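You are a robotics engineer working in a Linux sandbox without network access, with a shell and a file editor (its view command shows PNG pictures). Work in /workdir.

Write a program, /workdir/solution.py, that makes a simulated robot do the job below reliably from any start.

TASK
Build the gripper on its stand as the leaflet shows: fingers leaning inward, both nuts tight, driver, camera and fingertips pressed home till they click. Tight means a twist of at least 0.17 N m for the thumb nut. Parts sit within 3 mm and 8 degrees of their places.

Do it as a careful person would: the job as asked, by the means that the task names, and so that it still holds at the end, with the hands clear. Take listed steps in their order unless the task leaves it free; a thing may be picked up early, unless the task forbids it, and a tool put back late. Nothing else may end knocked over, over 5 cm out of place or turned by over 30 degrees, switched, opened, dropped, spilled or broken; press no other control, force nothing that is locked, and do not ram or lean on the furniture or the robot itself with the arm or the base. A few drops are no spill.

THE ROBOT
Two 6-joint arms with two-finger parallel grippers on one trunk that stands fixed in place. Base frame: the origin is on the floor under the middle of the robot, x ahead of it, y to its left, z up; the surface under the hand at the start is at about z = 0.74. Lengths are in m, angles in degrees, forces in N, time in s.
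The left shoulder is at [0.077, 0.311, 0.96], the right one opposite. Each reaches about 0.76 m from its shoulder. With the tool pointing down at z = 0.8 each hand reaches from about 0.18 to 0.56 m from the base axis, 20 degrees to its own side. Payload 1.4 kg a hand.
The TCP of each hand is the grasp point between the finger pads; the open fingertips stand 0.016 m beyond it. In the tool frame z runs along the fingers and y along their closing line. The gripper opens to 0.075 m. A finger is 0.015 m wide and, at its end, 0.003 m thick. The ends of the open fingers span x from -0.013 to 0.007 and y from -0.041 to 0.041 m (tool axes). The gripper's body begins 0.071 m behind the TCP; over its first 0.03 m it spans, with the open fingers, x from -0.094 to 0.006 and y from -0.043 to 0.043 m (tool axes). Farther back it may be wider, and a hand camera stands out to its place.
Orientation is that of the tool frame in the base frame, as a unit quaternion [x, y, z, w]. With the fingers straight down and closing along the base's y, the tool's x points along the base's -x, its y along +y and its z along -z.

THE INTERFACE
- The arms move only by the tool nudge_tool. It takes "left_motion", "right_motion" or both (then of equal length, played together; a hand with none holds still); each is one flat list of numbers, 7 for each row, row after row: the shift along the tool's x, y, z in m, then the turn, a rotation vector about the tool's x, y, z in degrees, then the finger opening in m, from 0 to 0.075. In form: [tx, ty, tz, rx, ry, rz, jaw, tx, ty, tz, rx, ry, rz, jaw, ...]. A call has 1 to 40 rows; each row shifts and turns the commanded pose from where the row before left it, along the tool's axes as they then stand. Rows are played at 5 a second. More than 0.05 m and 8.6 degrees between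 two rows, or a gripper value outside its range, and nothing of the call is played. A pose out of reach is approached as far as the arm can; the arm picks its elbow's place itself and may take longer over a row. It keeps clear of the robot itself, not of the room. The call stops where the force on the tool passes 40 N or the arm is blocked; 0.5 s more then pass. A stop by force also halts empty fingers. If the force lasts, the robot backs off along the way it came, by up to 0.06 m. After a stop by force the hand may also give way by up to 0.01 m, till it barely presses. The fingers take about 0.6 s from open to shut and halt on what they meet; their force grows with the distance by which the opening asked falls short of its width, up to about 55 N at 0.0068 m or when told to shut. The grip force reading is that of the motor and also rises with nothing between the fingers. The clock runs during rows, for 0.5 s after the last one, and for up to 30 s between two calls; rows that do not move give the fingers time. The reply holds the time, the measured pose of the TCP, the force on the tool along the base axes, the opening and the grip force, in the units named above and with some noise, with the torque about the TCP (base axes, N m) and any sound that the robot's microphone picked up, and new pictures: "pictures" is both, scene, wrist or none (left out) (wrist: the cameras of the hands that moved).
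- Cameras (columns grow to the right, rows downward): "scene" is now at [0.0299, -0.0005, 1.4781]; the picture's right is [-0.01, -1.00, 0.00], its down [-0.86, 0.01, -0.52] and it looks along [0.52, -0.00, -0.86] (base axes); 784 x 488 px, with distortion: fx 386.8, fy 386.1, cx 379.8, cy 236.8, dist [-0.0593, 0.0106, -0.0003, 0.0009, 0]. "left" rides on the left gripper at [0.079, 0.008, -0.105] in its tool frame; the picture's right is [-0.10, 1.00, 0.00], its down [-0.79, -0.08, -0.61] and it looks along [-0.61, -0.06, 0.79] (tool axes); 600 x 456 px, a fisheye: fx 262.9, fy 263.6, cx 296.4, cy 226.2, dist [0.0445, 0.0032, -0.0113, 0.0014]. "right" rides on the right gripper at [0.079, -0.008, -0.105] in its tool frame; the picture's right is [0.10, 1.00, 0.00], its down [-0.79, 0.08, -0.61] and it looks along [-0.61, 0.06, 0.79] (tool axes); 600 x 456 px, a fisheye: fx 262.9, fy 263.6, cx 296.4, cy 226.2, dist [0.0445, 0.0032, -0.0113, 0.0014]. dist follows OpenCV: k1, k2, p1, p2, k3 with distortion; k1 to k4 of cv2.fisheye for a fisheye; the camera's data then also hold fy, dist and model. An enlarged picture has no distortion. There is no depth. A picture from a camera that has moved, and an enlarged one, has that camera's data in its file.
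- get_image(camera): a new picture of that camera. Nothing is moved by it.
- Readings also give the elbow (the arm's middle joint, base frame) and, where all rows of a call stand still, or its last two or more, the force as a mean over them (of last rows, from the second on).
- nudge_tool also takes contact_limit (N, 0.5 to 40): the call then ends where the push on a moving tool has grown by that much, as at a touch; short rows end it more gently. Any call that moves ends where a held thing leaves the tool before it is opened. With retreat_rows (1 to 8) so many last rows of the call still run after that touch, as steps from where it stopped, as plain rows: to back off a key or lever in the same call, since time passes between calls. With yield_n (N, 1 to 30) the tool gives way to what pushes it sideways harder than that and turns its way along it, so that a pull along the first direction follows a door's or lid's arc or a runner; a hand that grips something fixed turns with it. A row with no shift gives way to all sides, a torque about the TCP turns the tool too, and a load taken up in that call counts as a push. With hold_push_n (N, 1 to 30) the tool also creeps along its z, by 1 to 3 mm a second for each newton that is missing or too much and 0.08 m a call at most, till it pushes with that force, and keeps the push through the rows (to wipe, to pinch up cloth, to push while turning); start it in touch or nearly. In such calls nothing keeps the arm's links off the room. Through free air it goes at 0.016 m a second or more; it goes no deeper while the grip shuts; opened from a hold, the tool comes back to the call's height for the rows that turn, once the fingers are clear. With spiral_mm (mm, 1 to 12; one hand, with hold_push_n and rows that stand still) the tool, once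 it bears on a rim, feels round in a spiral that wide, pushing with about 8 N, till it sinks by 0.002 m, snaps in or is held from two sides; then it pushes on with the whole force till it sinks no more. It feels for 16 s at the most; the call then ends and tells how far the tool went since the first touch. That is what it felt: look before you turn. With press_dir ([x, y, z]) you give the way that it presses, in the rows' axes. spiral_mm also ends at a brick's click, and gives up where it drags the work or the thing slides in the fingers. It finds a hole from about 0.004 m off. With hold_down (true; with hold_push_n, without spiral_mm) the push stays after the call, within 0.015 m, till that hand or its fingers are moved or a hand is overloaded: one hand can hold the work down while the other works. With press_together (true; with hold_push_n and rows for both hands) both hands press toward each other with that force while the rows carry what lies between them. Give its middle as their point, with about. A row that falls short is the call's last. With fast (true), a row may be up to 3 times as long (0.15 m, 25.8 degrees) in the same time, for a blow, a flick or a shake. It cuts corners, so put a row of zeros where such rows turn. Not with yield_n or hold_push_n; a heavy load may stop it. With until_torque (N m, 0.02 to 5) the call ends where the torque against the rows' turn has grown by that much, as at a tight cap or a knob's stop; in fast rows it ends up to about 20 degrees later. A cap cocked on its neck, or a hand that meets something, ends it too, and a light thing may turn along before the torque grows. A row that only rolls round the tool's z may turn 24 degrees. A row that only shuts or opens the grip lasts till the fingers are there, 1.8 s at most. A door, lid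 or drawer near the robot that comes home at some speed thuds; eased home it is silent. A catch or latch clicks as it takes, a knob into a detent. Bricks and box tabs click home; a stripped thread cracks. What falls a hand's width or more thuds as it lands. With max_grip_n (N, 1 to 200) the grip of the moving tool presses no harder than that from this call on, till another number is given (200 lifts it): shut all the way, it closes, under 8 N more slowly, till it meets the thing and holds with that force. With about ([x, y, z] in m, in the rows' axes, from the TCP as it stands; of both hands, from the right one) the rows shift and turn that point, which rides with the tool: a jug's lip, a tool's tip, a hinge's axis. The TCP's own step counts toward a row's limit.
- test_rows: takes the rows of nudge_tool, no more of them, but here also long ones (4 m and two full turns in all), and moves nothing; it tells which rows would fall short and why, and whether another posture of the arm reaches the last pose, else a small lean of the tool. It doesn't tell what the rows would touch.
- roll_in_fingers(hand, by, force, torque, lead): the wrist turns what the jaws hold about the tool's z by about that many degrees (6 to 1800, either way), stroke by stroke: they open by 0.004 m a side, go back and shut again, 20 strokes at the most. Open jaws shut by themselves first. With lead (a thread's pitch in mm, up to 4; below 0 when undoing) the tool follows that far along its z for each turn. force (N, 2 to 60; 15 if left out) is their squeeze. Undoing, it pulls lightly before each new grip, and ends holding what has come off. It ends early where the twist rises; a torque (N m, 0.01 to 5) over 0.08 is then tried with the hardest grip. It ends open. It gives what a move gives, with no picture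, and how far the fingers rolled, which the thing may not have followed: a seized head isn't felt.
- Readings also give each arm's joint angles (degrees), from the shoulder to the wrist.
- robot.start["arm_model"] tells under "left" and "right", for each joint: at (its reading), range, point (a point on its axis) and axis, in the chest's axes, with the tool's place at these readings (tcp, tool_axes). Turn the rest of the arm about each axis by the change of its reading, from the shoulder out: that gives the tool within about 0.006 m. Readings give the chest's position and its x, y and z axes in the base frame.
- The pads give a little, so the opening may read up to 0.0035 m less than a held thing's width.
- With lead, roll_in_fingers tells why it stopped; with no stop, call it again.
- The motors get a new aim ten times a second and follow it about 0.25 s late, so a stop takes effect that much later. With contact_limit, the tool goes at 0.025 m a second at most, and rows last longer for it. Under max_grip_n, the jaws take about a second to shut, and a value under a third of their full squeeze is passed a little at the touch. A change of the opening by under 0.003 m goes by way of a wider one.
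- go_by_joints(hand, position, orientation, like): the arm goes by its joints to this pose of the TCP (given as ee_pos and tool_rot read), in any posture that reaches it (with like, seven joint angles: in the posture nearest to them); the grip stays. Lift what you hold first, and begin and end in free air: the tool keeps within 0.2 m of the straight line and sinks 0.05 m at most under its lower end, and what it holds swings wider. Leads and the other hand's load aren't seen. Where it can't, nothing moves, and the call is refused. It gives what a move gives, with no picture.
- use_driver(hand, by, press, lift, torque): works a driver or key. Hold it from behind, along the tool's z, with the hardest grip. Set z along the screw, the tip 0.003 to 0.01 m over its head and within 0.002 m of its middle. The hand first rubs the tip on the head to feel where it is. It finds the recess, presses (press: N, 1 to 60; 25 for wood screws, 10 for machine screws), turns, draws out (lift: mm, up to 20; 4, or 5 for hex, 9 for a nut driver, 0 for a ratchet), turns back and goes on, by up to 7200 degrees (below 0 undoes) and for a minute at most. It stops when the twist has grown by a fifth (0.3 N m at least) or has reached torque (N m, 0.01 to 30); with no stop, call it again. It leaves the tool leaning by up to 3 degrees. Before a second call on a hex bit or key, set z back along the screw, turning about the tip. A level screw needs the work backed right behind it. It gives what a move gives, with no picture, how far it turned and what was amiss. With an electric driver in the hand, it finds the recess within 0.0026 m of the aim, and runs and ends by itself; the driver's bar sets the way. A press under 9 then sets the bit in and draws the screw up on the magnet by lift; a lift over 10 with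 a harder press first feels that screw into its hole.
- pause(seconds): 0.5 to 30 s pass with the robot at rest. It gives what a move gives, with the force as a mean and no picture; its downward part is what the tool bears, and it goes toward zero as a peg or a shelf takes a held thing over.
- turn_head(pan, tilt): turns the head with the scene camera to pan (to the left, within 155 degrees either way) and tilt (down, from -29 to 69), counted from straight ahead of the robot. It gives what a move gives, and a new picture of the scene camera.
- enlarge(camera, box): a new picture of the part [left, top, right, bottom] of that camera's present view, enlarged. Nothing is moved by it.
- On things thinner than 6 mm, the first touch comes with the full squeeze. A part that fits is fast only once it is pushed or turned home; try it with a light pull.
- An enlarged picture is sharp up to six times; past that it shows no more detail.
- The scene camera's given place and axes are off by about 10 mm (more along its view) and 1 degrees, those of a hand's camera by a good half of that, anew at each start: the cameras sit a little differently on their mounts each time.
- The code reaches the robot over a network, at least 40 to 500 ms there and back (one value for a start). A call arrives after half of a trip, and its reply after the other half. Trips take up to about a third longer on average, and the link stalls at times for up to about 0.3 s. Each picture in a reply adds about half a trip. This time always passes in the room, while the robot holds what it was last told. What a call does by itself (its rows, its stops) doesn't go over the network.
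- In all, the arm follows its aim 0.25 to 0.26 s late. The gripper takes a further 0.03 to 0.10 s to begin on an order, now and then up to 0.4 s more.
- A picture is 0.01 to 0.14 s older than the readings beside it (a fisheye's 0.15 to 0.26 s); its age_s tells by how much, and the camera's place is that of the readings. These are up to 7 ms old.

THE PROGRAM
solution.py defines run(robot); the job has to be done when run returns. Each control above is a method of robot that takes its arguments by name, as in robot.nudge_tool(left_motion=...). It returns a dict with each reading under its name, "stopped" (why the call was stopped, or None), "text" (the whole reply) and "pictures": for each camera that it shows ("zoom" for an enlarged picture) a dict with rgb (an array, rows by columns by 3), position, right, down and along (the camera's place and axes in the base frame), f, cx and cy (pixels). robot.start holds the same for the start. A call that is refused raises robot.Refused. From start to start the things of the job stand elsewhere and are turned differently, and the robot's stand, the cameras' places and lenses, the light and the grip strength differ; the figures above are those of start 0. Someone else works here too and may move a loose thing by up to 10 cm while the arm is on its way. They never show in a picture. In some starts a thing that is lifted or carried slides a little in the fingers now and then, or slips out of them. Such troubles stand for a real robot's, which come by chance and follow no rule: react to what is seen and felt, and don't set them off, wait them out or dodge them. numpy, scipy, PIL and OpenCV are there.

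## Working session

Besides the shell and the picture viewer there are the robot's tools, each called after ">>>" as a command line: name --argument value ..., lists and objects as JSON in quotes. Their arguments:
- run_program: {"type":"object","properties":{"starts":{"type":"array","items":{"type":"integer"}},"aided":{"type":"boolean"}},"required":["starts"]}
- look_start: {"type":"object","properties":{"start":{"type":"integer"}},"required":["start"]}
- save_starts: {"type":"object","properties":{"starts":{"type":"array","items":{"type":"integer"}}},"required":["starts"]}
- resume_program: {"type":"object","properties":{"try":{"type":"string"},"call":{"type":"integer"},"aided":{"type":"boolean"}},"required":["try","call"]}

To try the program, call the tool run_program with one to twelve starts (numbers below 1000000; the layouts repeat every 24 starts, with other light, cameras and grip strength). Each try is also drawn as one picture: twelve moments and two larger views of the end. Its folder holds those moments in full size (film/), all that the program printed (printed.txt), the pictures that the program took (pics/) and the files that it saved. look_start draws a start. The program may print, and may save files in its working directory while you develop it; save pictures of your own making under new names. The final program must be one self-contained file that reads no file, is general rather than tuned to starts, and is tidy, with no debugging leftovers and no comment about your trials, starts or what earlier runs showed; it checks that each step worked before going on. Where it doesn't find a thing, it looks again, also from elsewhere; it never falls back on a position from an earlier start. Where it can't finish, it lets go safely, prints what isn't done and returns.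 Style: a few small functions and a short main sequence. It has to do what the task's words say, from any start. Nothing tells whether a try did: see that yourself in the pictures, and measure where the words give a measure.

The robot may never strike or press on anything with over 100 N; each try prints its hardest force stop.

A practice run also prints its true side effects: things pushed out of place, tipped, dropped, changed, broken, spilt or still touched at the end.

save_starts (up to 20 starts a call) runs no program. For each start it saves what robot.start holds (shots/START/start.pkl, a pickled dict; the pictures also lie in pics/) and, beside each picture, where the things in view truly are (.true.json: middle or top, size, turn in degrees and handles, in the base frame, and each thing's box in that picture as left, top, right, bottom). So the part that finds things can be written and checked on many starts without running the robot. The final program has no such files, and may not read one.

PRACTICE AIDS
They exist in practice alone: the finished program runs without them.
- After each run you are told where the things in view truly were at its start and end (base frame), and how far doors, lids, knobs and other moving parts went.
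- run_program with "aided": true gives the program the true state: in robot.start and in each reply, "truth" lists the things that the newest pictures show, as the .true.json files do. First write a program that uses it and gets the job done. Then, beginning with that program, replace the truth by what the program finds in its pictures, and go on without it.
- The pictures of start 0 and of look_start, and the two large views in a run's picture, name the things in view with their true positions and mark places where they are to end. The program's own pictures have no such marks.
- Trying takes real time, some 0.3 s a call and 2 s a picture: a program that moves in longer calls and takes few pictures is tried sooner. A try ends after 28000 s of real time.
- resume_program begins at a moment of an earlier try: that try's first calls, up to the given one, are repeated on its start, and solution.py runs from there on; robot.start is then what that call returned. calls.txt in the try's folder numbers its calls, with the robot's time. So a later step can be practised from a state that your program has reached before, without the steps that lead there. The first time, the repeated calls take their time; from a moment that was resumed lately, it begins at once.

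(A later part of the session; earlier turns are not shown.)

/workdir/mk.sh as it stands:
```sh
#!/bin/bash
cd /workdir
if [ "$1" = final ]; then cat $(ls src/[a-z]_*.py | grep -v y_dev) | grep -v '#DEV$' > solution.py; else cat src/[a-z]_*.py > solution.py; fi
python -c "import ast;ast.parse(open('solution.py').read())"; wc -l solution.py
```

```bash
cd /workdir && ./mk.sh && wc -l src/*.py && cat src/i_work.py && cat src/z_main.py
```

```text
1589 solution.py
  121 src/a_geo.py
  127 src/b_body.py
   88 src/c_models.py
  218 src/d_view.py
  103 src/e_find.py
  188 src/f_arm.py
  182 src/g_plan.py
  239 src/h_bench.py
  214 src/i_work.py
   50 src/y_dev.py
   59 src/z_main.py
 1589 total


# ---------------------------------------------------------------- taking and placing parts


def alike(kind, frame):
    return [frame @ flat(0, 0, 0, yaw) for yaw in range(0, 360, PERIOD[kind] or 15)]


def source_site(bench, thing):
    return Site(bench.arms, GRASPS[thing.kind], [thing.frame], bench.besides(thing), 0.016, 0.045, 0.4)


def relay_site(bench, thing):
    """Free spots on the mat, in all turns."""
    free = cv2.distanceTransform(bench.mat.astype(np.uint8), cv2.DIST_L2, 5) * CELL
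    spots = GROUND[::16, ::16][free[::16, ::16] > thing.body.radius + 0.02]
    spots = [spot for spot in spots if 0.26 < spot[0] < 0.52 and norm(spot - bench.stand.frame[:3, 3]) < 0.42
             and all(other.body.gap(apply(inv(other.frame), [spot]), 1) > thing.body.radius + 0.03 for other in bench.things)]
    frames = [flat(*spot, yaw) @ pose(-thing.body.middle * (1, 1, 0))
              for spot in spots for yaw in range(0, 360 if PERIOD[thing.kind] else 1, 30)]
    return Site(bench.arms, GRASPS[thing.kind], frames, bench.besides(thing), 0.016, 0.045, 0.4)


def choose(bench, kind, goal, entry):
    """The part to take next for a place, its move, and whether that move ends at the place."""
    options = []
    for thing in [thing for thing in bench.things if thing.loose and thing.kind == kind]:
        source = source_site(bench, thing)
        target = Site(bench.arms, GRASPS[kind], alike(kind, goal), bench.besides(thing), 0.006, entry + 0.03)
        move = direct_move(source, target)
        options.append((move.cost if move else np.inf, thing, move, source, target))
    options.sort(key=lambda option: option[0])
    if options and options[0][2]:
        return options[0][1], options[0][2], True
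    for _, thing, _, source, target in options:
        move = relay_move(source, relay_site(bench, thing), target)
        if move:
            return thing, move, False
    raise Trouble(f"no {kind} is within reach")


def off_grasp(arm, thing, grasp):
    """The shift and turn of a part from where a grasp wants it, in the tool's axes."""
    return twist(pose(-PAD) @ inv(arm.tool) @ thing.frame @ grasp.tool @ pose(PAD))


def pick(bench, thing, move):
    arm, grasp = move.arm, move.grasp
    above = thing.body.corners[:, 2].max() - grasp.point[2] + 0.012
    arm.wait(0, grasp.width + 0.016)
    tool, view = bench.travel(arm, shifted(thing.frame @ grasp.tool, EZ * (above + 0.006)))
    if bench.refit(arm, view, thing) < 0.55 and not (bench.locate(arm, view, [thing]) and bench.refit(arm, view, thing) > 0.55):
        bench.things.remove(thing)
        raise Trouble(f"the {thing.kind} is not where it was")
    note_off("pick 0", arm.tool @ inv(grasp.tool), thing.frame, arm)  #DEV
    for rise, gain in ((max(above, RUN_IN), 1.0), (RUN_IN, 0.8), (RUN_IN, 0.6)):
        arm.correct(tool, gain)
        tool = thing.frame @ grasp.tool
        bench.refit(arm, bench.look(arm, arm.lower(tool, rise)), thing)
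        note_off("pick 1", arm.tool @ inv(grasp.tool), thing.frame, arm)  #DEV
        if norm(off_grasp(arm, thing, grasp)[:3] * (1, 0.7, 1)) < 1.8 * MM:
            break
    arm.play(arm.wait(1, 0.0), "wrist", max_grip_n=200)
    if abs(arm.width - grasp.width + MM) > 4 * MM:
        arm.play(arm.wait(1, grasp.width + 0.016) + arm.shift(EZ * above, 0.01))
        raise Trouble(f"the grip missed the {thing.kind}")
    view, squared = View(arm.reply["pictures"][arm.hand]), off_grasp(arm, thing, grasp) * (1, 0, 1, 0, 1, 0)
    moved = twist(pose(-thing.frame[:3, 3]) @ nudged(arm.tool, squared, PAD) @ inv(thing.frame @ grasp.tool) @ pose(thing.frame[:3, 3]))
    thing.frame = slid(thing.frame, (*moved[:2], 0, moved[5]))
    bench.locate(arm, view, [other for other in bench.landmarks(arm) if other is not thing])
    bench.refit(arm, view, thing)
    note("  hold", off_grasp(arm, thing, grasp) * np.r_[[1000] * 3, [1 / DEG] * 3])  #DEV
    arm.hold = nudged(np.eye(4), off_grasp(arm, thing, grasp) * (1, 1, 1, 0, 1, 0), PAD) @ inv(grasp.tool)
    arm.held, arm.hold_quality = thing, 1.0
    bench.things.remove(thing)
    arm.play(arm.shift(EZ * 0.03, 0.012))


def release(bench, arm, frame):
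    thing, arm.held = arm.held, None
    spare = next(spare for spare in (0.014, 0.01, 0.007, 0.005)
                 if spare < 0.006 or clearance(arm, arm.tool, arm.width + spare, bench.things) > 2 * MM)
    thing.frame = frame
    bench.things.append(thing)
    top = apply(frame, thing.body.corners)[:, 2].max()
    arm.play(arm.wait(1, arm.width + spare) + arm.shift(EZ * (top - arm.tool[2, 3] + 0.028), 0.006) + arm.wait(2))


def check_seat(bench, arm, thing):
    """Looks closely at a part that was just let go; gives how well it fits in the pose found."""
    view = bench.close_look(arm, apply(thing.frame, thing.body.corners), max(0.012, 0.06 - thing.body.radius),
                            [other for other in bench.landmarks(arm) if other is not thing])
    quality = bench.find_seat(arm, view, thing, PLAY_IN_SEAT + (0, 0, MM, 0, 0, 0))
    note_all(bench, arm, view)  #DEV
    return quality


class Seat:
    """Where a part belongs. It meets the rim at the height entry, and slides in freely down to the height rest."""

    def __init__(self, base, relative, entry=0.0, rest=0.0):
        self.base, self.relative, self.entry, self.rest = base, relative, entry, rest

    @property
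    def frame(self):
        return self.base.frame @ self.relative

    def tool(self, arm, height):
        return shifted(self.frame, self.frame[:3, 2] * height) @ inv(arm.hold)

    def height(self, arm):
        """How high the held part is above the seat, at its highest corner."""
        corners = arm.held.body.corners
        return (apply(inv(self.frame) @ arm.tool @ arm.hold, corners) - corners)[:, 2].max()

    def aside(self, arm):
        off = twist(inv(self.frame) @ arm.tool @ arm.hold)
        turn = off[3:] * (0.4, 0.4, 0.8 * bool(PERIOD[arm.held.kind]))
        return np.hypot(norm(off[:2]), norm(turn) * arm.held.body.radius)


def hover(bench, arm, seat):
    """Brings the held part just above the rim of its seat."""
    for attempt in range(6):
        aim = seat.tool(arm, seat.entry + 3 * MM)
        arm.play(arm.lower(aim) + arm.wait(1))
        bench.inspect(arm, seat)
        arm.correct(aim, 0.9 if attempt == 0 else 0.65)
        note_off("put 1", arm.tool @ arm.hold, seat.frame, arm)  #DEV
        if seat.aside(arm) < (0.9 + 0.1 * attempt) * MM:
            return


def sink(bench, arm, seat):
    """Lowers the held part into its seat step by step, shaking it where it catches; false if it stays caught."""
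    aim = seat.entry - 3.5 * MM
    for _ in range(12):
        arm.play(arm.glide(seat.tool(arm, aim)) + arm.wait(1))
        wanted = max(aim + 2.5 * MM, seat.rest + 1.5 * MM)
        if seat.height(arm) > wanted or aim > seat.entry - 4 * MM or aim < seat.rest:
            bench.inspect(arm, seat)
        note_off("put 2", arm.tool @ arm.hold, seat.frame, arm)  #DEV
        for size in (2 * MM, 3 * MM):
            if seat.height(arm) > wanted:
                aim = seat.height(arm) - 3.5 * MM
                wanted = max(aim + 2.2 * MM, seat.rest + 1.5 * MM)
                arm.play(arm.glide(seat.tool(arm, aim)) + arm.wiggle(size) + arm.wait(1))
                bench.inspect(arm, seat)
                note_off("put 3", arm.tool @ arm.hold, seat.frame, arm)  #DEV
        height = seat.height(arm)
        if height > wanted or height < seat.rest + 1.5 * MM:
            break
        aim = max(height - (10 * MM if height < seat.entry - 2 * MM else 5 * MM), seat.rest - 1.5 * MM)
    return seat.height(arm) < seat.rest + 1.5 * MM


def press(arm, seat):
    """Presses the held part home, harder and harder; true once it has clicked."""
    for force in (6, 13, 20, 27):
        arm.play(arm.glide(seat.tool(arm, 0.0), force) + arm.wait(1))
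        note_off("put 4", arm.tool @ arm.hold, seat.frame, arm)  #DEV
        if arm.clicked:
            break
    arm.play(arm.glide(seat.tool(arm, 0.0 if arm.clicked else seat.rest)))
    return arm.clicked


def put(bench, arm, seat, clicks):
    thing, arm.clicked = arm.held, False
    aim, _ = bench.travel(arm, seat.tool(arm, seat.entry + 0.012))
    bench.inspect(arm, seat)
    note_off("put 0", arm.tool @ arm.hold, seat.frame, arm)  #DEV
    arm.correct(aim)
    for _ in range(4):
        if not seat.entry:
            arm.play(arm.lower(seat.tool(arm, -MM)))
            break
        hover(bench, arm, seat)
        if sink(bench, arm, seat):
            break
        arm.play(arm.glide(seat.tool(arm, seat.entry + 3 * MM)))
    else:
        raise RuntimeError("not in")
    if clicks and not arm.clicked:
        press(arm, seat)
    release(bench, arm, shifted(seat.frame, EZ * seat.rest * (not arm.clicked)))
    check_seat(bench, arm, thing)
    note_off("SEAT", thing.frame, seat.frame, arm)  #DEV
    if thing.kind not in ("motor", "slider", "finger", "fingertip"):
        thing.frame = shifted(seat.frame, EZ * seat.rest * (not arm.clicked))


# ---------------------------------------------------------------- turning the nuts

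def nut_arc(bench, nut, seat):
    """The arm and the longest clockwise run of grasps round a nut that are in reach and clear of the other parts."""
    best = (0.0, None, None)
    for arm in bench.arms:
        for pitch in (10, 18, 25, 32, 39):
            grasps = [Grasp(GRIPS["nut"][0][0], yaw, pitch, 23.7, 0) for yaw in range(720, 0, -8)]
            tools = np.array([seat.frame @ grasp.tool for grasp in grasps])
            joints, room = arm.solve(tools)
            free = np.tile([spare > 6 and clearance(arm, tool, 0.036, bench.besides(nut)) > 4.5 * MM
                            for tool, spare in zip(tools[:45], room)], 2)
            first = 0
            for last in range(90):
                if not free[last] or not free[last - 1] or abs(joints[last] - joints[last - 1]).max() > 30 * DEG:
                    first = last
                worth = (last - first) * (1 - pitch / 60) * min(room[first:last + 1].mean() / 12, 1)
                best = max(best, (worth, arm, grasps[first:last + 1]), key=lambda item: item[0])
    if best[0] < 2:
        raise Trouble("no hand can turn the nut")
    return best[1:]


# ---------------------------------------------------------------- the job

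# Each part, the step whose part bears it (else the stand), its place on that (mm and degrees), and the heights (mm)
# at which it meets the rim and at which it has to be pressed or turned to go on.
STEPS = [("driver", None, (-37, 0, 25.6, 0), 9.3, 4.2), ("motor", None, (0, 0, 25.6, 0), 12.4, 0),
         ("channel", None, (0, 0, 70.1, 0), 35.8, 0), ("pinion", 1, (0, 0, 49.6, 0), 14.4, 0),
         ("slider", None, (35.1, 0, 75.2, 0), 10.5, 0), ("slider", None, (-35.1, 0, 75.2, 180), 10.5, 0),
         ("cover", None, (0, 0, 85.7, 0), 20.2, 0),
         ("nut", None, (66, 0, 93.6, 0), 12.3, 6.4), ("nut", None, (-66, 0, 93.6, 0), 12.3, 6.4),
         ("finger", 4, (0, 0, 21, 0), 14, 0), ("finger", 5, (0, 0, 21, 0), 14, 0),
         ("fingertip", 9, (-12, 0, 54.2, 0), 13.3, 4.2), ("fingertip", 10, (-12, 0, 54.2, 0), 13.3, 4.2),
         ("camera", None, (0, -46, 44, 0), 8.9, 4.2)]


def run(robot):
    robot = Spy(robot)  #DEV
    bench = Bench(robot)
    for arm in bench.arms:
        bench.find_mount(arm, bench.lenses[arm.hand])
    bench.survey()
    for arm in bench.arms:
        if bench.stand:
            bench.locate(arm, bench.lenses[arm.hand])
    base = np.mean([(arm.tool - arm.reading)[:3, 3] for arm in bench.arms], 0) * (1, 1, 0)
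    note("base", base * 1000, (bench.stand.frame[:3, 3] - base) * 1000)  #DEV
    for arm in bench.arms:
        arm.base = base
        bench.park(arm)
    bench.survey(0)
    note("missing", bench.missing())  #DEV
    built = []
    try:
        for kind, on, (x, y, z, yaw), entry, rest in STEPS:
            dev_save(len(built), bench, built)  #DEV
            seat = Seat(built[on] if on else bench.stand, flat(x * MM, y * MM, z * MM, yaw), entry * MM, rest * MM)
            for _ in range(3):
                try:
                    thing, move, final = choose(bench, kind, seat.frame, seat.entry)
                    note("=====", kind, final, move.arm.hand, move.grasp.pitch, move.grasp.point * 1000, move.grasp.width * 1000, move.cost)  #DEV
                    pick(bench, thing, move)
                    if not final:
                        put(bench, move.arm, Seat(bench.stand, inv(bench.stand.frame) @ move.frame), False)
                    else:
                        put(bench, move.arm, Seat(seat.base, inv(seat.base.frame) @ move.frame, seat.entry, seat.rest), rest and kind != "nut")
                        thing.loose, thing.frame = False, thing.frame @ flat(0, 0, 0, round(yaw_of(inv(move.frame) @ seat.frame) / 3) * 3 * (kind == "motor"))
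                        built.append(thing)
                        break
                except Trouble as trouble:
                    note("TROUBLE", trouble)  #DEV
                    for arm in bench.arms:
                        bench.park(arm)
                    bench.survey(0)
            else:
                break
    except Exception:
        note(traceback.format_exc())
    dev_end()  #DEV
```

```bash
cd /workdir && cat src/f_arm.py
```

```text
# ---------------------------------------------------------------- one arm, and how far its readings are off

OPEN = 0.075
RUN_IN = 0.015
MOUNT = {"left": pose((0.079, 0.008, -0.105), rot(np.radians((-28.43, -31.39, 91.75)))),
         "right": pose((0.079, -0.008, -0.105), rot(np.radians((-30.58, -27.70, 81.06))))}

# How far off things may be: each joint, the bench's place and turn, and the tool's place and turn in one posture.
ARM_DOUBT = np.r_[[2.2 * DEG] * 6, 0.015, 0.015, 0.008, np.radians((0.4, 0.4, 0.8)), [1.3 * MM] * 3, [0.22 * DEG] * 3]
LOCAL = np.arange(18) >= 12
# Turns that take up the play of the joints that gravity leaves slack, and the joints' stiffness in N m per radian.
PLAY = np.radians((0.7, 0, 0, 0, -1.8, 1.6))
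STIFFNESS = np.array([400, 400, 400, 26, 26, 26])


class Trouble(Exception):
    """A step did not work."""


def twist(frame):
    return np.r_[frame[:3, 3], rotvec(frame)]


class Arm:
    """Moves one arm. Poses named reading or command are the motors'; all others are true ones."""

    def __init__(self, robot, hand):
        self.robot, self.hand = robot, hand
        self.error, self.doubt = np.zeros(len(ARM_DOUBT)), np.diag(ARM_DOUBT ** 2)
        self.mount, self.mount_quality = MOUNT[hand], 0.3
        self.held, self.hold, self.hold_quality, self.clicked = None, None, 1.0, False
        self.base, self.lag = np.zeros(3), np.zeros(6)
        self.joints = joints_of(robot.start, hand)
        self.take(robot.start)
        self.command, self.jaw, self.anchored = self.reading, min(self.width, OPEN), False

    def take(self, reply):
        joints = joints_of(reply, self.hand)
        kept = np.exp(-norm(joints - self.joints) * LOCAL)
        self.error = self.error * kept
        self.doubt = self.doubt * np.outer(kept, kept) + np.diag((1 - kept ** 2) * ARM_DOUBT ** 2)
        self.clicked |= "snap" in reply["text"]
        self.reply, self.joints, self.width = reply, joints, reply[self.hand + "_width"]
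        self.reading = pose(reply[self.hand + "_ee_pos"], Rotation.from_quat(reply[self.hand + "_tool_rot"]).as_matrix())
        return reply

    def truly(self, joints, error=None):
        """Where the tool is at these joint readings."""
        error = self.error if error is None else error
        tool = pose(error[6:9], rot(error[9:12])) @ links(self.hand, joints + error[:6])[-1]
        return pose(tool[:3, 3] + error[12:15], rot(error[15:]) @ tool[:3, :3])

    def solve(self, tools):
        """The joint readings that bring the tool to these poses, and the room that the joints have left."""
        plain = pose(matrix=rot(-self.error[15:])) @ tools
        plain[..., :3, 3] = tools[..., :3, 3] - self.error[12:15]
        joints, room = solve_joints(self.hand, inv(pose(self.error[6:9], rot(self.error[9:12]))) @ plain, self.error[:6])
        return joints, np.minimum(room, solve_joints(self.hand, pose(-self.base) @ tools)[1])

    def bend(self, joints):
        """How far the elbow is from straight, as it is read or as it truly is."""
        true = solve_joints(self.hand, pose(-self.base) @ self.truly(joints))[0]
        return max(min(joints[2], true[2]) - JOINT_LOW[2], 10 * DEG)

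    def blur(self, joints):
        """How far off the tool may be at these joint readings."""
        here = self.truly(joints)[:3, 3]
        slopes = np.array([self.truly(joints, self.error + step)[:3, 3] - here for step in np.eye(18) * 1e-5]) * 1e5
        return np.sqrt(np.trace(slopes.T @ self.doubt @ slopes))

    def tool_with(self, error):
        return self.truly(self.joints, error) @ inv(links(self.hand, self.joints)[-1]) @ self.reading

    @property
    def tool(self):
        return self.tool_with(self.error)

    @property
    def camera(self):
        return self.tool @ self.mount

    @property
    def goal(self):
        """The true pose that the present command stands for."""
        return self.truly(solve_joints(self.hand, self.command)[0])

    def camera_slopes(self):
        back = inv(self.camera)
        return np.column_stack([twist(back @ self.tool_with(self.error + step) @ self.mount) * 1e5
                                for step in np.eye(len(self.error)) * 1e-5])

    def camera_doubt(self):
        """A root of the doubt in the camera's pose for a new picture."""
        self.doubt = self.doubt + np.diag(0.3 * LOCAL * ARM_DOUBT ** 2)
        slopes = self.camera_slopes()
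        return np.linalg.cholesky(slopes @ self.doubt @ slopes.T)

    def learn(self, camera, spread):
        """Takes in where a picture showed the camera to be."""
        slopes = self.camera_slopes()
        before = slopes @ self.doubt @ slopes.T
        gain = self.doubt @ slopes.T @ np.linalg.inv(before)
        for _ in range(3):
            self.error = self.error + gain @ twist(inv(self.camera) @ camera)
        self.doubt = self.doubt - gain @ (before - spread) @ gain.T

    def own_scene(self):
        """The hand and what it holds, as they stand in the way of its camera."""
        tool = inv(self.mount)
        return hand_scene(tool, self.width) + ([(self.held.body, tool @ self.hold, False)] if self.held else [])

    def rows(self, commands):
        """Rows to these commands, rounded as the robot rounds them."""
        rows = []
        for target in commands:
            start, (distance, angle) = self.command, apart(self.command, target)
            count = 1 + int(max(distance / 0.048, angle / 8.4))
            for share in np.arange(1, count + 1) / count:
                step = inv(self.command) @ between(start, target, share)
                shift, turn = step[:3, 3].round(4), np.degrees(rotvec(step)).round(2)
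                self.command = self.command @ pose(shift, rot(np.radians(turn)))
                rows.append([*shift, *turn, self.jaw])
        return rows

    def through(self, way):
        return self.rows([links(self.hand, joints)[-1] for joints in way])

    def shift(self, by, stride):
        """Rows that move the tool straight by a vector, none longer than stride."""
        start, count = self.goal, 1 + int(norm(by) / stride)
        return self.through(self.solve(np.array([shifted(start, by * k / count) for k in range(1, count + 1)]))[0])

    def lower(self, tool, rise=RUN_IN):
        """Rows that rise and come down to a pose, always from one side, so that the joints trail alike each time."""
        heights = np.r_[rise, rise, np.linspace(rise, 0, 1 + round(rise / (3 * MM)))]
        aside = np.r_[0, np.minimum(heights[1:] / RUN_IN, 1)]
        joints = self.solve(np.array([shifted(tool, EZ * height) for height in heights]))[0]
        return self.through(joints + self.lag - np.outer(aside, PLAY))

    def glide(self, tool, force=0.0):
        """Rows that go slowly on to a pose and press down there with a force."""
        start, end = solve_joints(self.hand, self.command)[0], self.solve(tool)[0]
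        levers = [apply(self.truly(end - step) - self.truly(end), PAD)[2] * 1e4 for step in np.eye(6) * 1e-4]
        end = end + self.lag + force * np.divide(levers, STIFFNESS)
        distance, angle = apart(self.truly(start), self.truly(end))
        return self.through(np.linspace(start, end, 2 + int(max(distance / (2.5 * MM), angle / 1.5)))[1:])

    def wiggle(self, size):
        """Rows that shake the tool to and fro in four directions, turning it a little."""
        middle, bearing = self.command, self.joints[0]
        ends = [(side * rot(EZ * bearing) @ (x, 1.5 * y, 0), side * turn)
                for x, y, turn in ((0, 1, 0), (1, 0, 0), (0.7, 0.7, 1), (0.7, -0.7, 1)) for side in (1, 0, -1, 0)]
        return self.rows([slid(middle, (*(size * by), turn * DEG)) for by, turn in ends])

    def correct(self, tool, gain=1.0):
        """Takes in how far the joints stopped short of a pose."""
        self.lag = self.lag + gain * (self.solve(tool)[0] - self.solve(self.tool)[0])

    def wait(self, count, jaw=None):
        self.jaw = self.jaw if jaw is None else round(float(np.clip(jaw, 0, OPEN)), 4)
        return [[0, 0, 0, 0, 0, 0, self.jaw]] * count

    def play(self, rows, pictures=None, **options):
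        """Plays the rows; gives the reason if they were cut short."""
        for first in range(0, len(rows), 40):
            if pictures and first + 40 >= len(rows):
                options["pictures"] = pictures
            motion = [float(value) for row in rows[first:first + 40] for value in row]
            stopped = self.take(self.robot.nudge_tool(**{self.hand + "_motion": motion}, **options))["stopped"]
            if stopped:
                self.command, self.anchored = self.reading, False
                return stopped
        return None

    def anchor(self):
        """Makes the robot's command the same as ours again. The hand has to be in free air."""
        if not self.anchored:
            try:
                self.take(self.robot.go_by_joints(
                    hand=self.hand, position=self.command[:3, 3].tolist(),
                    orientation=Rotation.from_matrix(self.command[:3, :3]).as_quat().tolist(),
                    like=list(self.reply[self.hand + "_joint angles"])))
                self.anchored = not self.reply["stopped"]
            except self.robot.Refused as refusal:
                note("anchor refused", refusal)  #DEV
                pass
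```

```bash
cd /workdir && cat src/h_bench.py && cat src/g_plan.py
```

```text
# ---------------------------------------------------------------- what the robot knows of the bench

KIT = {"channel": 1, "cover": 1, "slider": 2, "camera": 1, "fingertip": 2, "nut": 2, "pinion": 1,
       "finger": 2, "motor": 1, "driver": 1}
PARKED = np.radians((78, 0, 8, 75, 0, 0))
SURE = 0.6

# How far off a part may be: on the mat, in a firm grip, after sliding in the grip, and in its seat.
ON_MAT = np.r_[3 * MM, 3 * MM, 0.01 * MM, 4 * DEG]
FIRM_HOLD = np.r_[0.3 * MM, 0.2 * MM, 0.3 * MM, 0.2 * DEG, 0.3 * DEG, 0.2 * DEG]
SLID_HOLD = np.r_[3 * MM, 0.6 * MM, 3 * MM, 0.8 * DEG, 10 * DEG, 0.8 * DEG]
PLAY_IN_SEAT = np.r_[0.6 * MM, 0.3 * MM, 0.05 * MM, 0.5 * DEG, 0.5 * DEG, 0.5 * DEG]


class Bench:
    def __init__(self, robot):
        self.robot, self.arms = robot, [Arm(robot, hand) for hand in HANDS]
        self.lenses = {name: View(picture) for name, picture in robot.start["pictures"].items()}
        self.things, self.stand, self.head_error, self.leaflet_quality = [], None, np.eye(4), 0.5
        self.mat = np.zeros(GROUND.shape[:2], bool)

    def missing(self):
        known = [thing.kind for thing in self.things] + [arm.held.kind for arm in self.arms if arm.held]
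        return [kind for kind in KIT if known.count(kind) < KIT[kind]]

    def besides(self, thing):
        return [other for other in self.things if other is not thing]

    def zoom(self, name, camera, points, margin):
        """An enlarged picture of these points, with a margin (m) round them."""
        lens, points = self.lenses[name], apply(inv(camera), np.atleast_2d(points))
        pixels, size = lens.project(points), np.array([lens.width, lens.height])
        shape = size / lens.width if name == "scene" else np.ones(2)
        wide = (np.ptp(pixels, axis=0) + 2 * margin * lens.focal / norm(points.mean(0))) / shape
        span = shape * np.clip(wide.max(), lens.width / (6 if name == "scene" else 3.3), (size / shape).min() - 2)
        corner = np.clip((pixels.min(0) + pixels.max(0) - span) / 2, 0, size - span)
        reply = self.robot.enlarge(camera=name, box=[int(value) for value in (*corner, *(corner + span))])
        return View(reply["pictures"]["zoom"])

    def find_stand(self, view):
        """Finds the stand, and by it the true height and tilt of the head's camera."""
        for spot in TopView(view, view.told).spots("stand", [])[:5]:
            quality, frame = recognise(view, view.told, "stand", spot, [])
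            if quality > 0.4:
                near = self.zoom("scene", view.told, apply(frame, BODY["stand"].corners), 0.015)
                fit = Fit([near], lambda x: [[(BODY["stand"], inv(view.told) @ nudged(frame, x), True)]],
                          [0.02] * 3 + [2 * DEG] * 3, 18, 12)
                note("stand", quality, fit.quality)  #DEV
                if fit.quality > SURE:
                    camera = level(view.told, nudged(frame, fit.x))
                    frame = camera @ inv(view.told) @ nudged(frame, fit.x)
                    self.stand = Thing("stand", flat(*frame[:2, 3], TABLE_Z, yaw_of(frame)))
                    self.things, self.head_error = [self.stand], inv(view.told) @ camera
                    return

    def find_leaflet(self, view, camera):
        """Finds the leaflet, which stands behind the stand and must not be touched."""
        yaws = [yaw_of(self.stand.frame) + turn for turn in range(-9, 10, 3)]
        for x in np.arange(-0.24, 0.25, 0.06):
            quality, frame = recognise(view, camera, "leaflet", apply(self.stand.frame, (x, 0.27, 0.1)), [], yaws=yaws)
            if quality > self.leaflet_quality:
                self.things = [thing for thing in self.things if thing.kind != "leaflet"] + [Thing("leaflet", frame)]
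                self.leaflet_quality = quality
        note("leaflet", self.leaflet_quality, [t.middle * 1000 for t in self.things if t.kind == "leaflet"])  #DEV

    def search(self, name, view, camera, hiding=()):
        """Looks for the missing parts in one picture, and forgets parts whose places it shows bare."""
        top = TopView(view, camera)
        self.mat |= top.mat
        for thing in [thing for thing in self.things if thing.loose]:
            place = (sample(view.cover(scene_of([thing], camera)), top.pixels) > 0) & top.inside
            if place.sum() > 30 and (np.linalg.norm(top.colour[place], axis=1) < 0.16).mean() > 0.75:
                note("gone", thing.kind)  #DEV
                self.things.remove(thing)
        for kind in self.missing():
            for spot in top.spots(kind, scene_of(self.things, camera) + list(hiding))[:KIT[kind] + 2]:
                if kind in self.missing() and all(norm((t.middle - spot)[:2]) > 0.012 for t in self.things):
                    near = self.zoom(name, camera, spot, 1.2 * BODY[kind].radius + 0.02)
                    quality, frame = recognise(near, camera, kind, spot, scene_of(self.things, camera) + list(hiding))
                    note("search", name, kind, spot * 1000, quality)  #DEV
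                    if quality > SURE:
                        self.things.append(Thing(kind, frame))

    def survey(self, pan=None):
        reply = self.robot.get_image(camera="scene") if pan is None else self.robot.turn_head(pan=pan, tilt=60)
        view = View(reply["pictures"]["scene"])
        if self.stand is None:
            self.find_stand(view)
        elif pan is not None:
            fit = Fit([view], lambda x: [scene_of(self.things, view.told @ nudged(self.head_error, x))],
                      [0.01] * 3 + [0.7 * DEG] * 3, 5, 12)
            self.head_error = nudged(self.head_error, fit.x * (fit.quality > 0.5))
        if self.stand is not None:
            if self.leaflet_quality < 0.9:
                self.find_leaflet(view, view.told @ self.head_error)
            self.search("scene", view, view.told @ self.head_error)

    def find_mount(self, arm, view):
        """Finds how the hand's camera sits, from the outlines of the fingers."""
        def layout(x):
            return [hand_scene(inv(nudged(MOUNT[arm.hand], x)), arm.width, True)]

        scene = layout(np.zeros(6))[0]
        shifts = np.mgrid[-11:12, -11:12, -20:21:2].reshape(3, -1).T * MM
        scores = Trace(view, scene).scores(scene, shifts)
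        fit = best_of(Fit([view], layout, [0.004, 0.004, 0.007] + [0.2 * DEG] * 3, 4, start=(*shifts[k], 0, 0, 0))
                      for k in np.argsort(-scores)[:3])
        note("mount", arm.hand, fit.x[:3] * 1000, fit.x[3:] / DEG, fit.quality)  #DEV
        if fit.quality > arm.mount_quality:
            arm.mount, arm.mount_quality = nudged(MOUNT[arm.hand], fit.x), fit.quality

    def landmarks(self, arm):
        things = [thing for thing in self.things if thing.kind != "leaflet"]
        things.sort(key=lambda thing: thing.loose * norm(thing.middle - arm.tool[:3, 3] + 0.05 * EZ))
        return things[:sum(not thing.loose for thing in things) + 8]

    def locate(self, arm, view, things=None):
        """Finds where the hand truly is from a picture of its camera; false if the picture does not tell."""
        camera, root, own, things = arm.camera, arm.camera_doubt(), arm.own_scene(), things or self.landmarks(arm)
        blur = view.focal[0] * (norm(root[3:5]) + norm(root[:2]) / 0.25) / 1.5

        def layout(x):
            return [scene_of(things, nudged(camera, root @ x)) + own]

        best = Fit([view], layout, np.ones(6), np.clip(blur, 5, 12), np.clip(2.5 * blur, 8, 50))
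        for start in np.random.default_rng(0).normal(size=(14, 6)) * np.linspace(1, 3, 14)[:, None]:
            if best.quality < SURE:
                best = best_of([best, Fit([view], layout, np.full(6, 2.0), 12, 40, start)])
        note_fix(arm, view, layout, best, root, camera)  #DEV
        if best.quality > 0.47:
            arm.learn(nudged(camera, root @ best.x), root @ best.spread @ root.T)
        return best.quality > 0.47

    def look(self, arm, rows):
        """Plays the rows, takes a picture with the hand's camera and finds the hand's place by it."""
        stopped = arm.play(rows + arm.wait(1), "wrist")
        if stopped:
            raise Trouble("the arm was stopped on its way: " + stopped)
        view = View(arm.reply["pictures"][arm.hand])
        if arm.mount_quality < 0.8 and not arm.held:
            self.find_mount(arm, view)
        self.locate(arm, view)
        return view

    def hiding(self, arm, things):
        """All but these things, as they stand in the way of the hand's camera."""
        return scene_of([thing for thing in self.things if thing not in things], arm.camera, False) + arm.own_scene()

    def refit(self, arm, view, thing):
        """Corrects the place of a thing on the mat from the hand's picture; gives how well it fits."""
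        back, hiding = inv(arm.camera), self.hiding(arm, [thing])
        fit = best_of(fit_part(view, thing.body, lambda x: back @ slid(thing.frame, x), hiding, ON_MAT, sweep)
                      for sweep in (0, 8))
        note("refit", thing.kind, fit.x[:3] * 1000, fit.x[3] / DEG, fit.x[4] * 100, fit.quality)  #DEV
        if fit.quality > 0.5:
            thing.frame = slid(thing.frame, fit.x)
        return fit.quality

    def find_hold(self, arm, view):
        """Finds how the held part sits between the fingers; the search is wider if it seems to have slid."""
        back, hiding = inv(arm.mount), self.hiding(arm, [])[:-1]

        def fitted(doubt, sweep=0, tilt=0):
            return fit_part(view, arm.held.body, lambda x: nudged(back, x, PAD) @ arm.hold, hiding, doubt, sweep,
                            (0, 0, 0, 0, tilt * DEG, 0))

        best = fitted(FIRM_HOLD)
        note("  held firm", best.quality, best.x[:3] * 1000, best.x[3:6] / DEG, best.x[6] * 100)  #DEV
        if best.quality < min(0.85, arm.hold_quality - 0.04):
            best = best_of([best, fitted(FIRM_HOLD, 3)])
            for tilt in (0, 2.5, -2.5, 6, -6, 11, -11, 19, -19):
                if best.quality < 0.8:
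                    fit = fitted(SLID_HOLD, 9, tilt)
                    best = fit if fit.quality > best.quality + 0.05 else best
            note("  held wide", best.quality, best.x[:3] * 1000, best.x[3:6] / DEG, best.x[6] * 100)  #DEV
        arm.hold_quality = best.quality if best.quality > 0.5 else 1.0
        if best.quality > 0.45:
            arm.hold = nudged(np.eye(4), best.x, PAD) @ arm.hold

    def close_look(self, arm, points, margin, things):
        """An enlarged picture from the hand, whose place is corrected by these things in it."""
        camera, root, view = arm.camera, arm.camera_doubt(), self.zoom(arm.hand, arm.camera, points, margin)
        hiding, scale = self.hiding(arm, things), view.focal[0] * MM / 0.16

        def layout(x):
            return [scene_of(things, nudged(camera, root @ x)) + hiding]

        fit = best_of(Fit([view], layout, np.ones(6), reach * scale, sweep * scale) for reach, sweep in ((1.5, 0), (1, 4)))
        note_fix(arm, view, layout, fit, root, camera)  #DEV
        if fit.quality > 0.45:
            arm.learn(nudged(camera, root @ fit.x), root @ fit.spread @ root.T)
        return view

    def find_seat(self, arm, view, thing, doubt):
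        """Corrects the pose of a part on the stand from a close look; gives how well it fits."""
        back, hiding = inv(arm.camera), self.hiding(arm, [thing])
        fit = best_of(fit_part(view, thing.body, lambda x: back @ nudged(thing.frame, x), hiding, doubt, sweep)
                      for sweep in (0, 5))
        note("  seat", thing.kind, fit.quality, fit.x[:3] * 1000, fit.x[3:6] / DEG, fit.x[6] * 100)  #DEV
        if fit.quality > 0.5:
            thing.frame = nudged(thing.frame, fit.x)
        return fit.quality

    def inspect(self, arm, seat):
        """A close look at the held part, at its seat and at the part that is to bear it."""
        body, bearer = arm.held.body, None if seat.base is self.stand else seat.base
        points = np.vstack([apply(frame, body.corners) for frame in (seat.frame, arm.tool @ arm.hold)])
        view = self.close_look(arm, points, max(0.012, 0.06 - body.radius),
                               [thing for thing in self.landmarks(arm) if thing is not bearer])
        self.find_hold(arm, view)
        if bearer:
            self.find_seat(arm, view, bearer, PLAY_IN_SEAT)
        note_all(self, arm, view)  #DEV

    def way_rows(self, arm, joints):
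        arm.anchor()
        return arm.through(find_way(arm, joints, self.things)[1:])

    def park(self, arm, swing=PARKED[0]):
        joints = np.r_[swing * np.sign(ARM_BASE[arm.hand][1]), PARKED[1:]]
        if abs(arm.joints - joints).max() > 4 * DEG:
            arm.play(self.way_rows(arm, joints))

    def travel(self, arm, tool):
        """Brings the hand to the first roomy pose above this one, with the other arm out of its way, and looks."""
        for other in self.arms:
            if other is not arm:
                self.park(other)
        joints = arm.solve(tool)[0]
        if arm.blur(joints) > 6 * MM:
            self.look(arm, self.way_rows(arm, raised(arm, joints, max(tool[2, 3] + 0.05, TABLE_Z + 0.17), -0.02)))
        tools = np.array([shifted(tool, EZ * up) for up in np.arange(0, 0.07, 0.01)])
        gaps = [min(gap_at(arm, joints, self.things), 0.012) if room > 2 else -1 for joints, room in zip(*arm.solve(tools))]
        tool = tools[np.argmax(gaps - 0.02 * tools[:, 2, 3])]
        arm.lag = np.zeros(6)
        rows = self.way_rows(arm, arm.solve(shifted(tool, EZ * RUN_IN))[0])
        return tool, self.look(arm, rows + arm.lower(tool))


# ---------------------------------------------------------------- choosing grasps and ways

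PAD = np.array([0, 0, 8 * MM])
ROOMY = 0.03
ROUND = range(0, 360, 15)
ACROSS_X, ACROSS_Y = (90, 270), (0, 180)

# Where the pads may take each part: point (mm), ways to face, width (mm), and a cost for the poorer ones.
GRIPS = {
    "driver": [((0, y, z), ACROSS_X, 16, abs(y) / 8 + (z - 20) / 5) for y in (0, 12, -12) for z in (20, 25)]
              + [((0, 0, z), ACROSS_Y, 40, (z - 20) / 5) for z in (20, 25)],
    "motor": [((0, 0, z), ROUND, 32, (z - 28) / 8) for z in (28, 36)],
    "channel": [((x, 0, 11), ACROSS_Y, 55.7, (x / 20) ** 2) for x in (0, 18, -18, 36, -36, 60, -60)],
    "pinion": [((0, 0, 19), range(0, 360, 12), 13.1, 0)],
    "slider": [((0, 0, 23), ACROSS_X, 12, 0), ((0, 0, 23), ACROSS_Y, 16, 0.5)],
    "cover": [((x, 0, 9), ACROSS_Y, 56, (x / 20) ** 2) for x in (0, 18, -18, 36, -36, 60, -60)],
    "nut": [((0, 0, 12.5), ROUND, 23.7, 0)],
    "finger": [((-2, 0, 32), ACROSS_Y, 21.2, 0), ((-6, 0, 42), ACROSS_Y, 20.6, 0.5), ((-12, 0, 63.5), ACROSS_X, 8, 1.5)],
    "fingertip": [((0, 0, 14), ACROSS_X, 15, 0), ((0, 0, 14), ACROSS_Y, 21, 0)],
    "camera": [((0, 0, 20), ACROSS_X, 44, 0)] + [((x, 0, 20), ACROSS_Y, 22, abs(x) / 8) for x in (0, 12, -12)],
}


class Grasp:
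    """A pose of the tool in a part's frame."""

    def __init__(self, point, yaw, pitch, width, cost):
        self.point, self.pitch, self.width, self.cost = np.multiply(point, MM), pitch, width * MM, cost
        self.tool = flat(*self.point, yaw) @ pose(matrix=rot(EY * np.radians(180 - pitch))) @ pose(-PAD)


GRASPS = {kind: [Grasp(point, yaw, pitch, width, cost) for point, yaws, width, cost in grips for yaw in yaws
                 for pitch in (-20, -10, 0, 10, 18, 25, 32, 39, 45, 50, 55, 60)] for kind, grips in GRIPS.items()}


def clearance(arm, tool, opening, things, joints=None, load=None):
    """The least gap between the arm and the things, the robot's own platform and, but for the fingers, the table."""
    movers = [(body, frame, 0.0 if body in JAWS else 0.004) for body, frame, _ in hand_scene(tool, opening)]
    movers += [(LENS, tool, 0.002)] + ([(load[0], tool @ load[1], 0.0)] if load else [])
    elbow, wrist, hub = (frame[:3, 3] for frame in links(arm.hand, arm.solve(tool)[0] if joints is None else joints)[2:5])
    bones = np.vstack([np.linspace(elbow, wrist, 7), hub])
    gap = min([ROOMY] + [apply(frame, body.corners)[:, 2].min() - TABLE_Z for body, frame, spare in movers if spare])
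    for other, there, shy in [(t.body, t.frame, 0.0) for t in things] + [(PLATFORM, pose(arm.base), 0.012)]:
        back, middle = inv(there), apply(there, other.middle)
        gap = other.gap(apply(back, bones), gap + 0.05) - 0.05
        for body, frame, spare in movers:
            if norm(apply(frame, body.middle) - middle) < body.radius + other.radius + gap:
                gap = other.gap(apply(back @ frame, body.probes), gap + spare + shy)
                gap = body.gap(apply(inv(frame) @ there, other.probes), gap) - spare - shy
    return gap


def strain(arm, tools, rise):
    """A cost for working at these poses and that far above them: infinite out of reach."""
    above = tools.copy()
    above[..., 2, 3] += rise
    room = np.minimum(arm.solve(tools)[1], arm.solve(above)[1] + 1)
    lean = np.degrees(np.arccos(np.clip(-0.985 * tools[..., 2, 2] - 0.174 * tools[..., 2, 0], -1, 1)))
    return np.where(room > 3, (lean / 25) ** 2 + (np.maximum(12 - room, 0) / 4) ** 2, np.inf)


class Site:
    """The poses in which a part may lie at one end of a move, with the cost of each grasp there."""

    def __init__(self, arms, grasps, frames, things, spare, rise, weight=1.0):
        self.arms, self.grasps, self.frames, self.things = arms, grasps, np.array(frames), things
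        self.spare, self.rise, self.checked = spare, rise, set()
        self.tools = self.frames[None] @ np.array([grasp.tool for grasp in grasps])[:, None]
        self.cost = weight * (np.array([strain(arm, self.tools, rise) for arm in arms])
                              + np.array([grasp.cost for grasp in grasps])[:, None] / 2)

    def check(self, *choice):
        """Adds the cost of a tight spot to one choice (arm, grasp, frame); false if that had not been done yet."""
        if choice in self.checked:
            return True
        self.checked.add(choice)
        opening = min(self.grasps[choice[1]].width + self.spare, OPEN)
        gap = ROOMY
        for rise in (0, self.rise / 2, self.rise):
            if gap > MM:
                gap = min(gap, clearance(self.arms[choice[0]], shifted(self.tools[choice[1:]], EZ * rise),
                                         opening, self.things))
        self.cost[choice] += (max(6 * MM - gap, 0) / (2.5 * MM)) ** 2 if gap > MM else np.inf
        return False


class Move:
    def __init__(self, site, choice, cost):
        self.arm, self.grasp, self.frame = site.arms[choice[0]], site.grasps[choice[1]], site.frames[choice[2]]
        self.cost = cost


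def cheapest(costs):
    return tuple(map(int, np.unravel_index(costs.argmin(), costs.shape)))


def direct_move(source, target):
    """The best way to take a part from the one pose of source to one of target, or None."""
    while True:
        total = source.cost + target.cost
        choice = cheapest(total)
        if np.isinf(total[choice]):
            return None
        if source.check(*choice[:2], 0) and target.check(*choice):
            return Move(target, choice, total[choice])


def relay_move(source, relay, target):
    """The first half of the best way with a stop on the mat, or None."""
    for _ in range(400):
        there, onward = source.cost + relay.cost, relay.cost + target.cost.min(2, keepdims=True)
        total = there.min((0, 1)) + onward.min((0, 1))
        stop = int(total.argmin())
        if np.isinf(total[stop]):
            break
        first, second = cheapest(there[..., stop]), cheapest(onward[..., stop])
        if all([source.check(*first, 0), target.check(*second, *cheapest(target.cost[second])),
                relay.check(*first, stop), relay.check(*second, stop)]):
            return Move(relay, (*first, stop), total[stop])
    return None


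def raised(arm, joints, height, outward=0.0):
    """Joint readings with the tool at least that high, drawn in as far as that takes."""
    tool = arm.truly(joints)
    away = unit((tool[:3, 3] - ARM_BASE[arm.hand]) * (1, 1, 0))
    tools = np.array([shifted(tool, EZ * max(height - tool[2, 3], 0) + away * (outward - back))
                      for back in np.arange(0, 0.25, 0.005)])
    found, room = arm.solve(tools)
    return found[np.minimum(room, min(5, arm.solve(tool)[1] - 0.5)).argmax()]


def spaced(arm, corners):
    """Joint readings along straight legs between the corners, one row apart: slower at the corners and far out."""
    way, shares = [corners[0]], np.linspace(0, 1, 13)
    for a, b in zip(corners, corners[1:]):
        tools = [links(arm.hand, a + share * (b - a))[-1] for share in shares]
        stretch = np.diff([6 / np.sin(arm.bend(a + share * (b - a)) / 2) for share in shares])
        steps = np.maximum([max(d / 0.036, angle / 7) for d, angle in map(apart, tools, tools[1:])], abs(stretch))
        length = np.r_[0, np.cumsum(steps)]
        if length[-1] > 0.02:
            marks = np.cumsum([0.4] + [1] * int(length[-1] + 0.3) + [0.4])
            way += [a + share * (b - a) for share in np.interp(marks * length[-1] / marks[-1], length, shares)]
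    return way


def gap_at(arm, joints, things):
    """The least gap that the arm and its load leave at these joint readings."""
    tool, load = arm.truly(joints), arm.held and (arm.held.body, arm.hold)
    lowest = apply(tool @ load[1], load[0].corners)[:, 2].min() if load else apply(tool, 2 * PAD)[2]
    return min(clearance(arm, tool, max(arm.width, arm.jaw), things, joints, load), lowest - TABLE_Z)


def find_way(arm, end, things):
    """Joint readings that lead from the present command to those of end, clear of everything."""
    start = solve_joints(arm.hand, arm.command)[0]
    ends = [(arm.truly(joints), gap_at(arm, joints, things)) for joints in (start, end)]

    def spare(joints):
        """By how much the gap exceeds what is wanted; near the ends less is wanted."""
        tool = arm.truly(joints)
        wanted = [gap - 0.4 * abs(gap) - 2 * MM + 0.4 * norm((tool - there)[:2, 3]) + 0.7 * MM * apart(tool, there)[1]
                  for there, gap in ends]
        return gap_at(arm, joints, things) - min(ROOMY - MM, *wanted)

    best = (-np.inf, None)
    for outward in (0, 0.07, -0.08):
        for height in TABLE_Z + np.array([0, 0.1, 0.13, 0.16, 0.19, 0.22, 0.26, 0.3]):
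            way = spaced(arm, [start, raised(arm, start, height, outward), raised(arm, end, height, outward), end])
            least = 0.0
            for joints in way[1:]:
                if least > best[0]:
                    least = min(least, spare(joints))
            if least >= 0:
                return way
            best = max(best, (least, way), key=lambda item: item[0])
    note("tight way", best[0] * 1000)  #DEV
    if best[0] < -0.02:
        raise Trouble("there is no clear way for the arm")
    return best[1]
```

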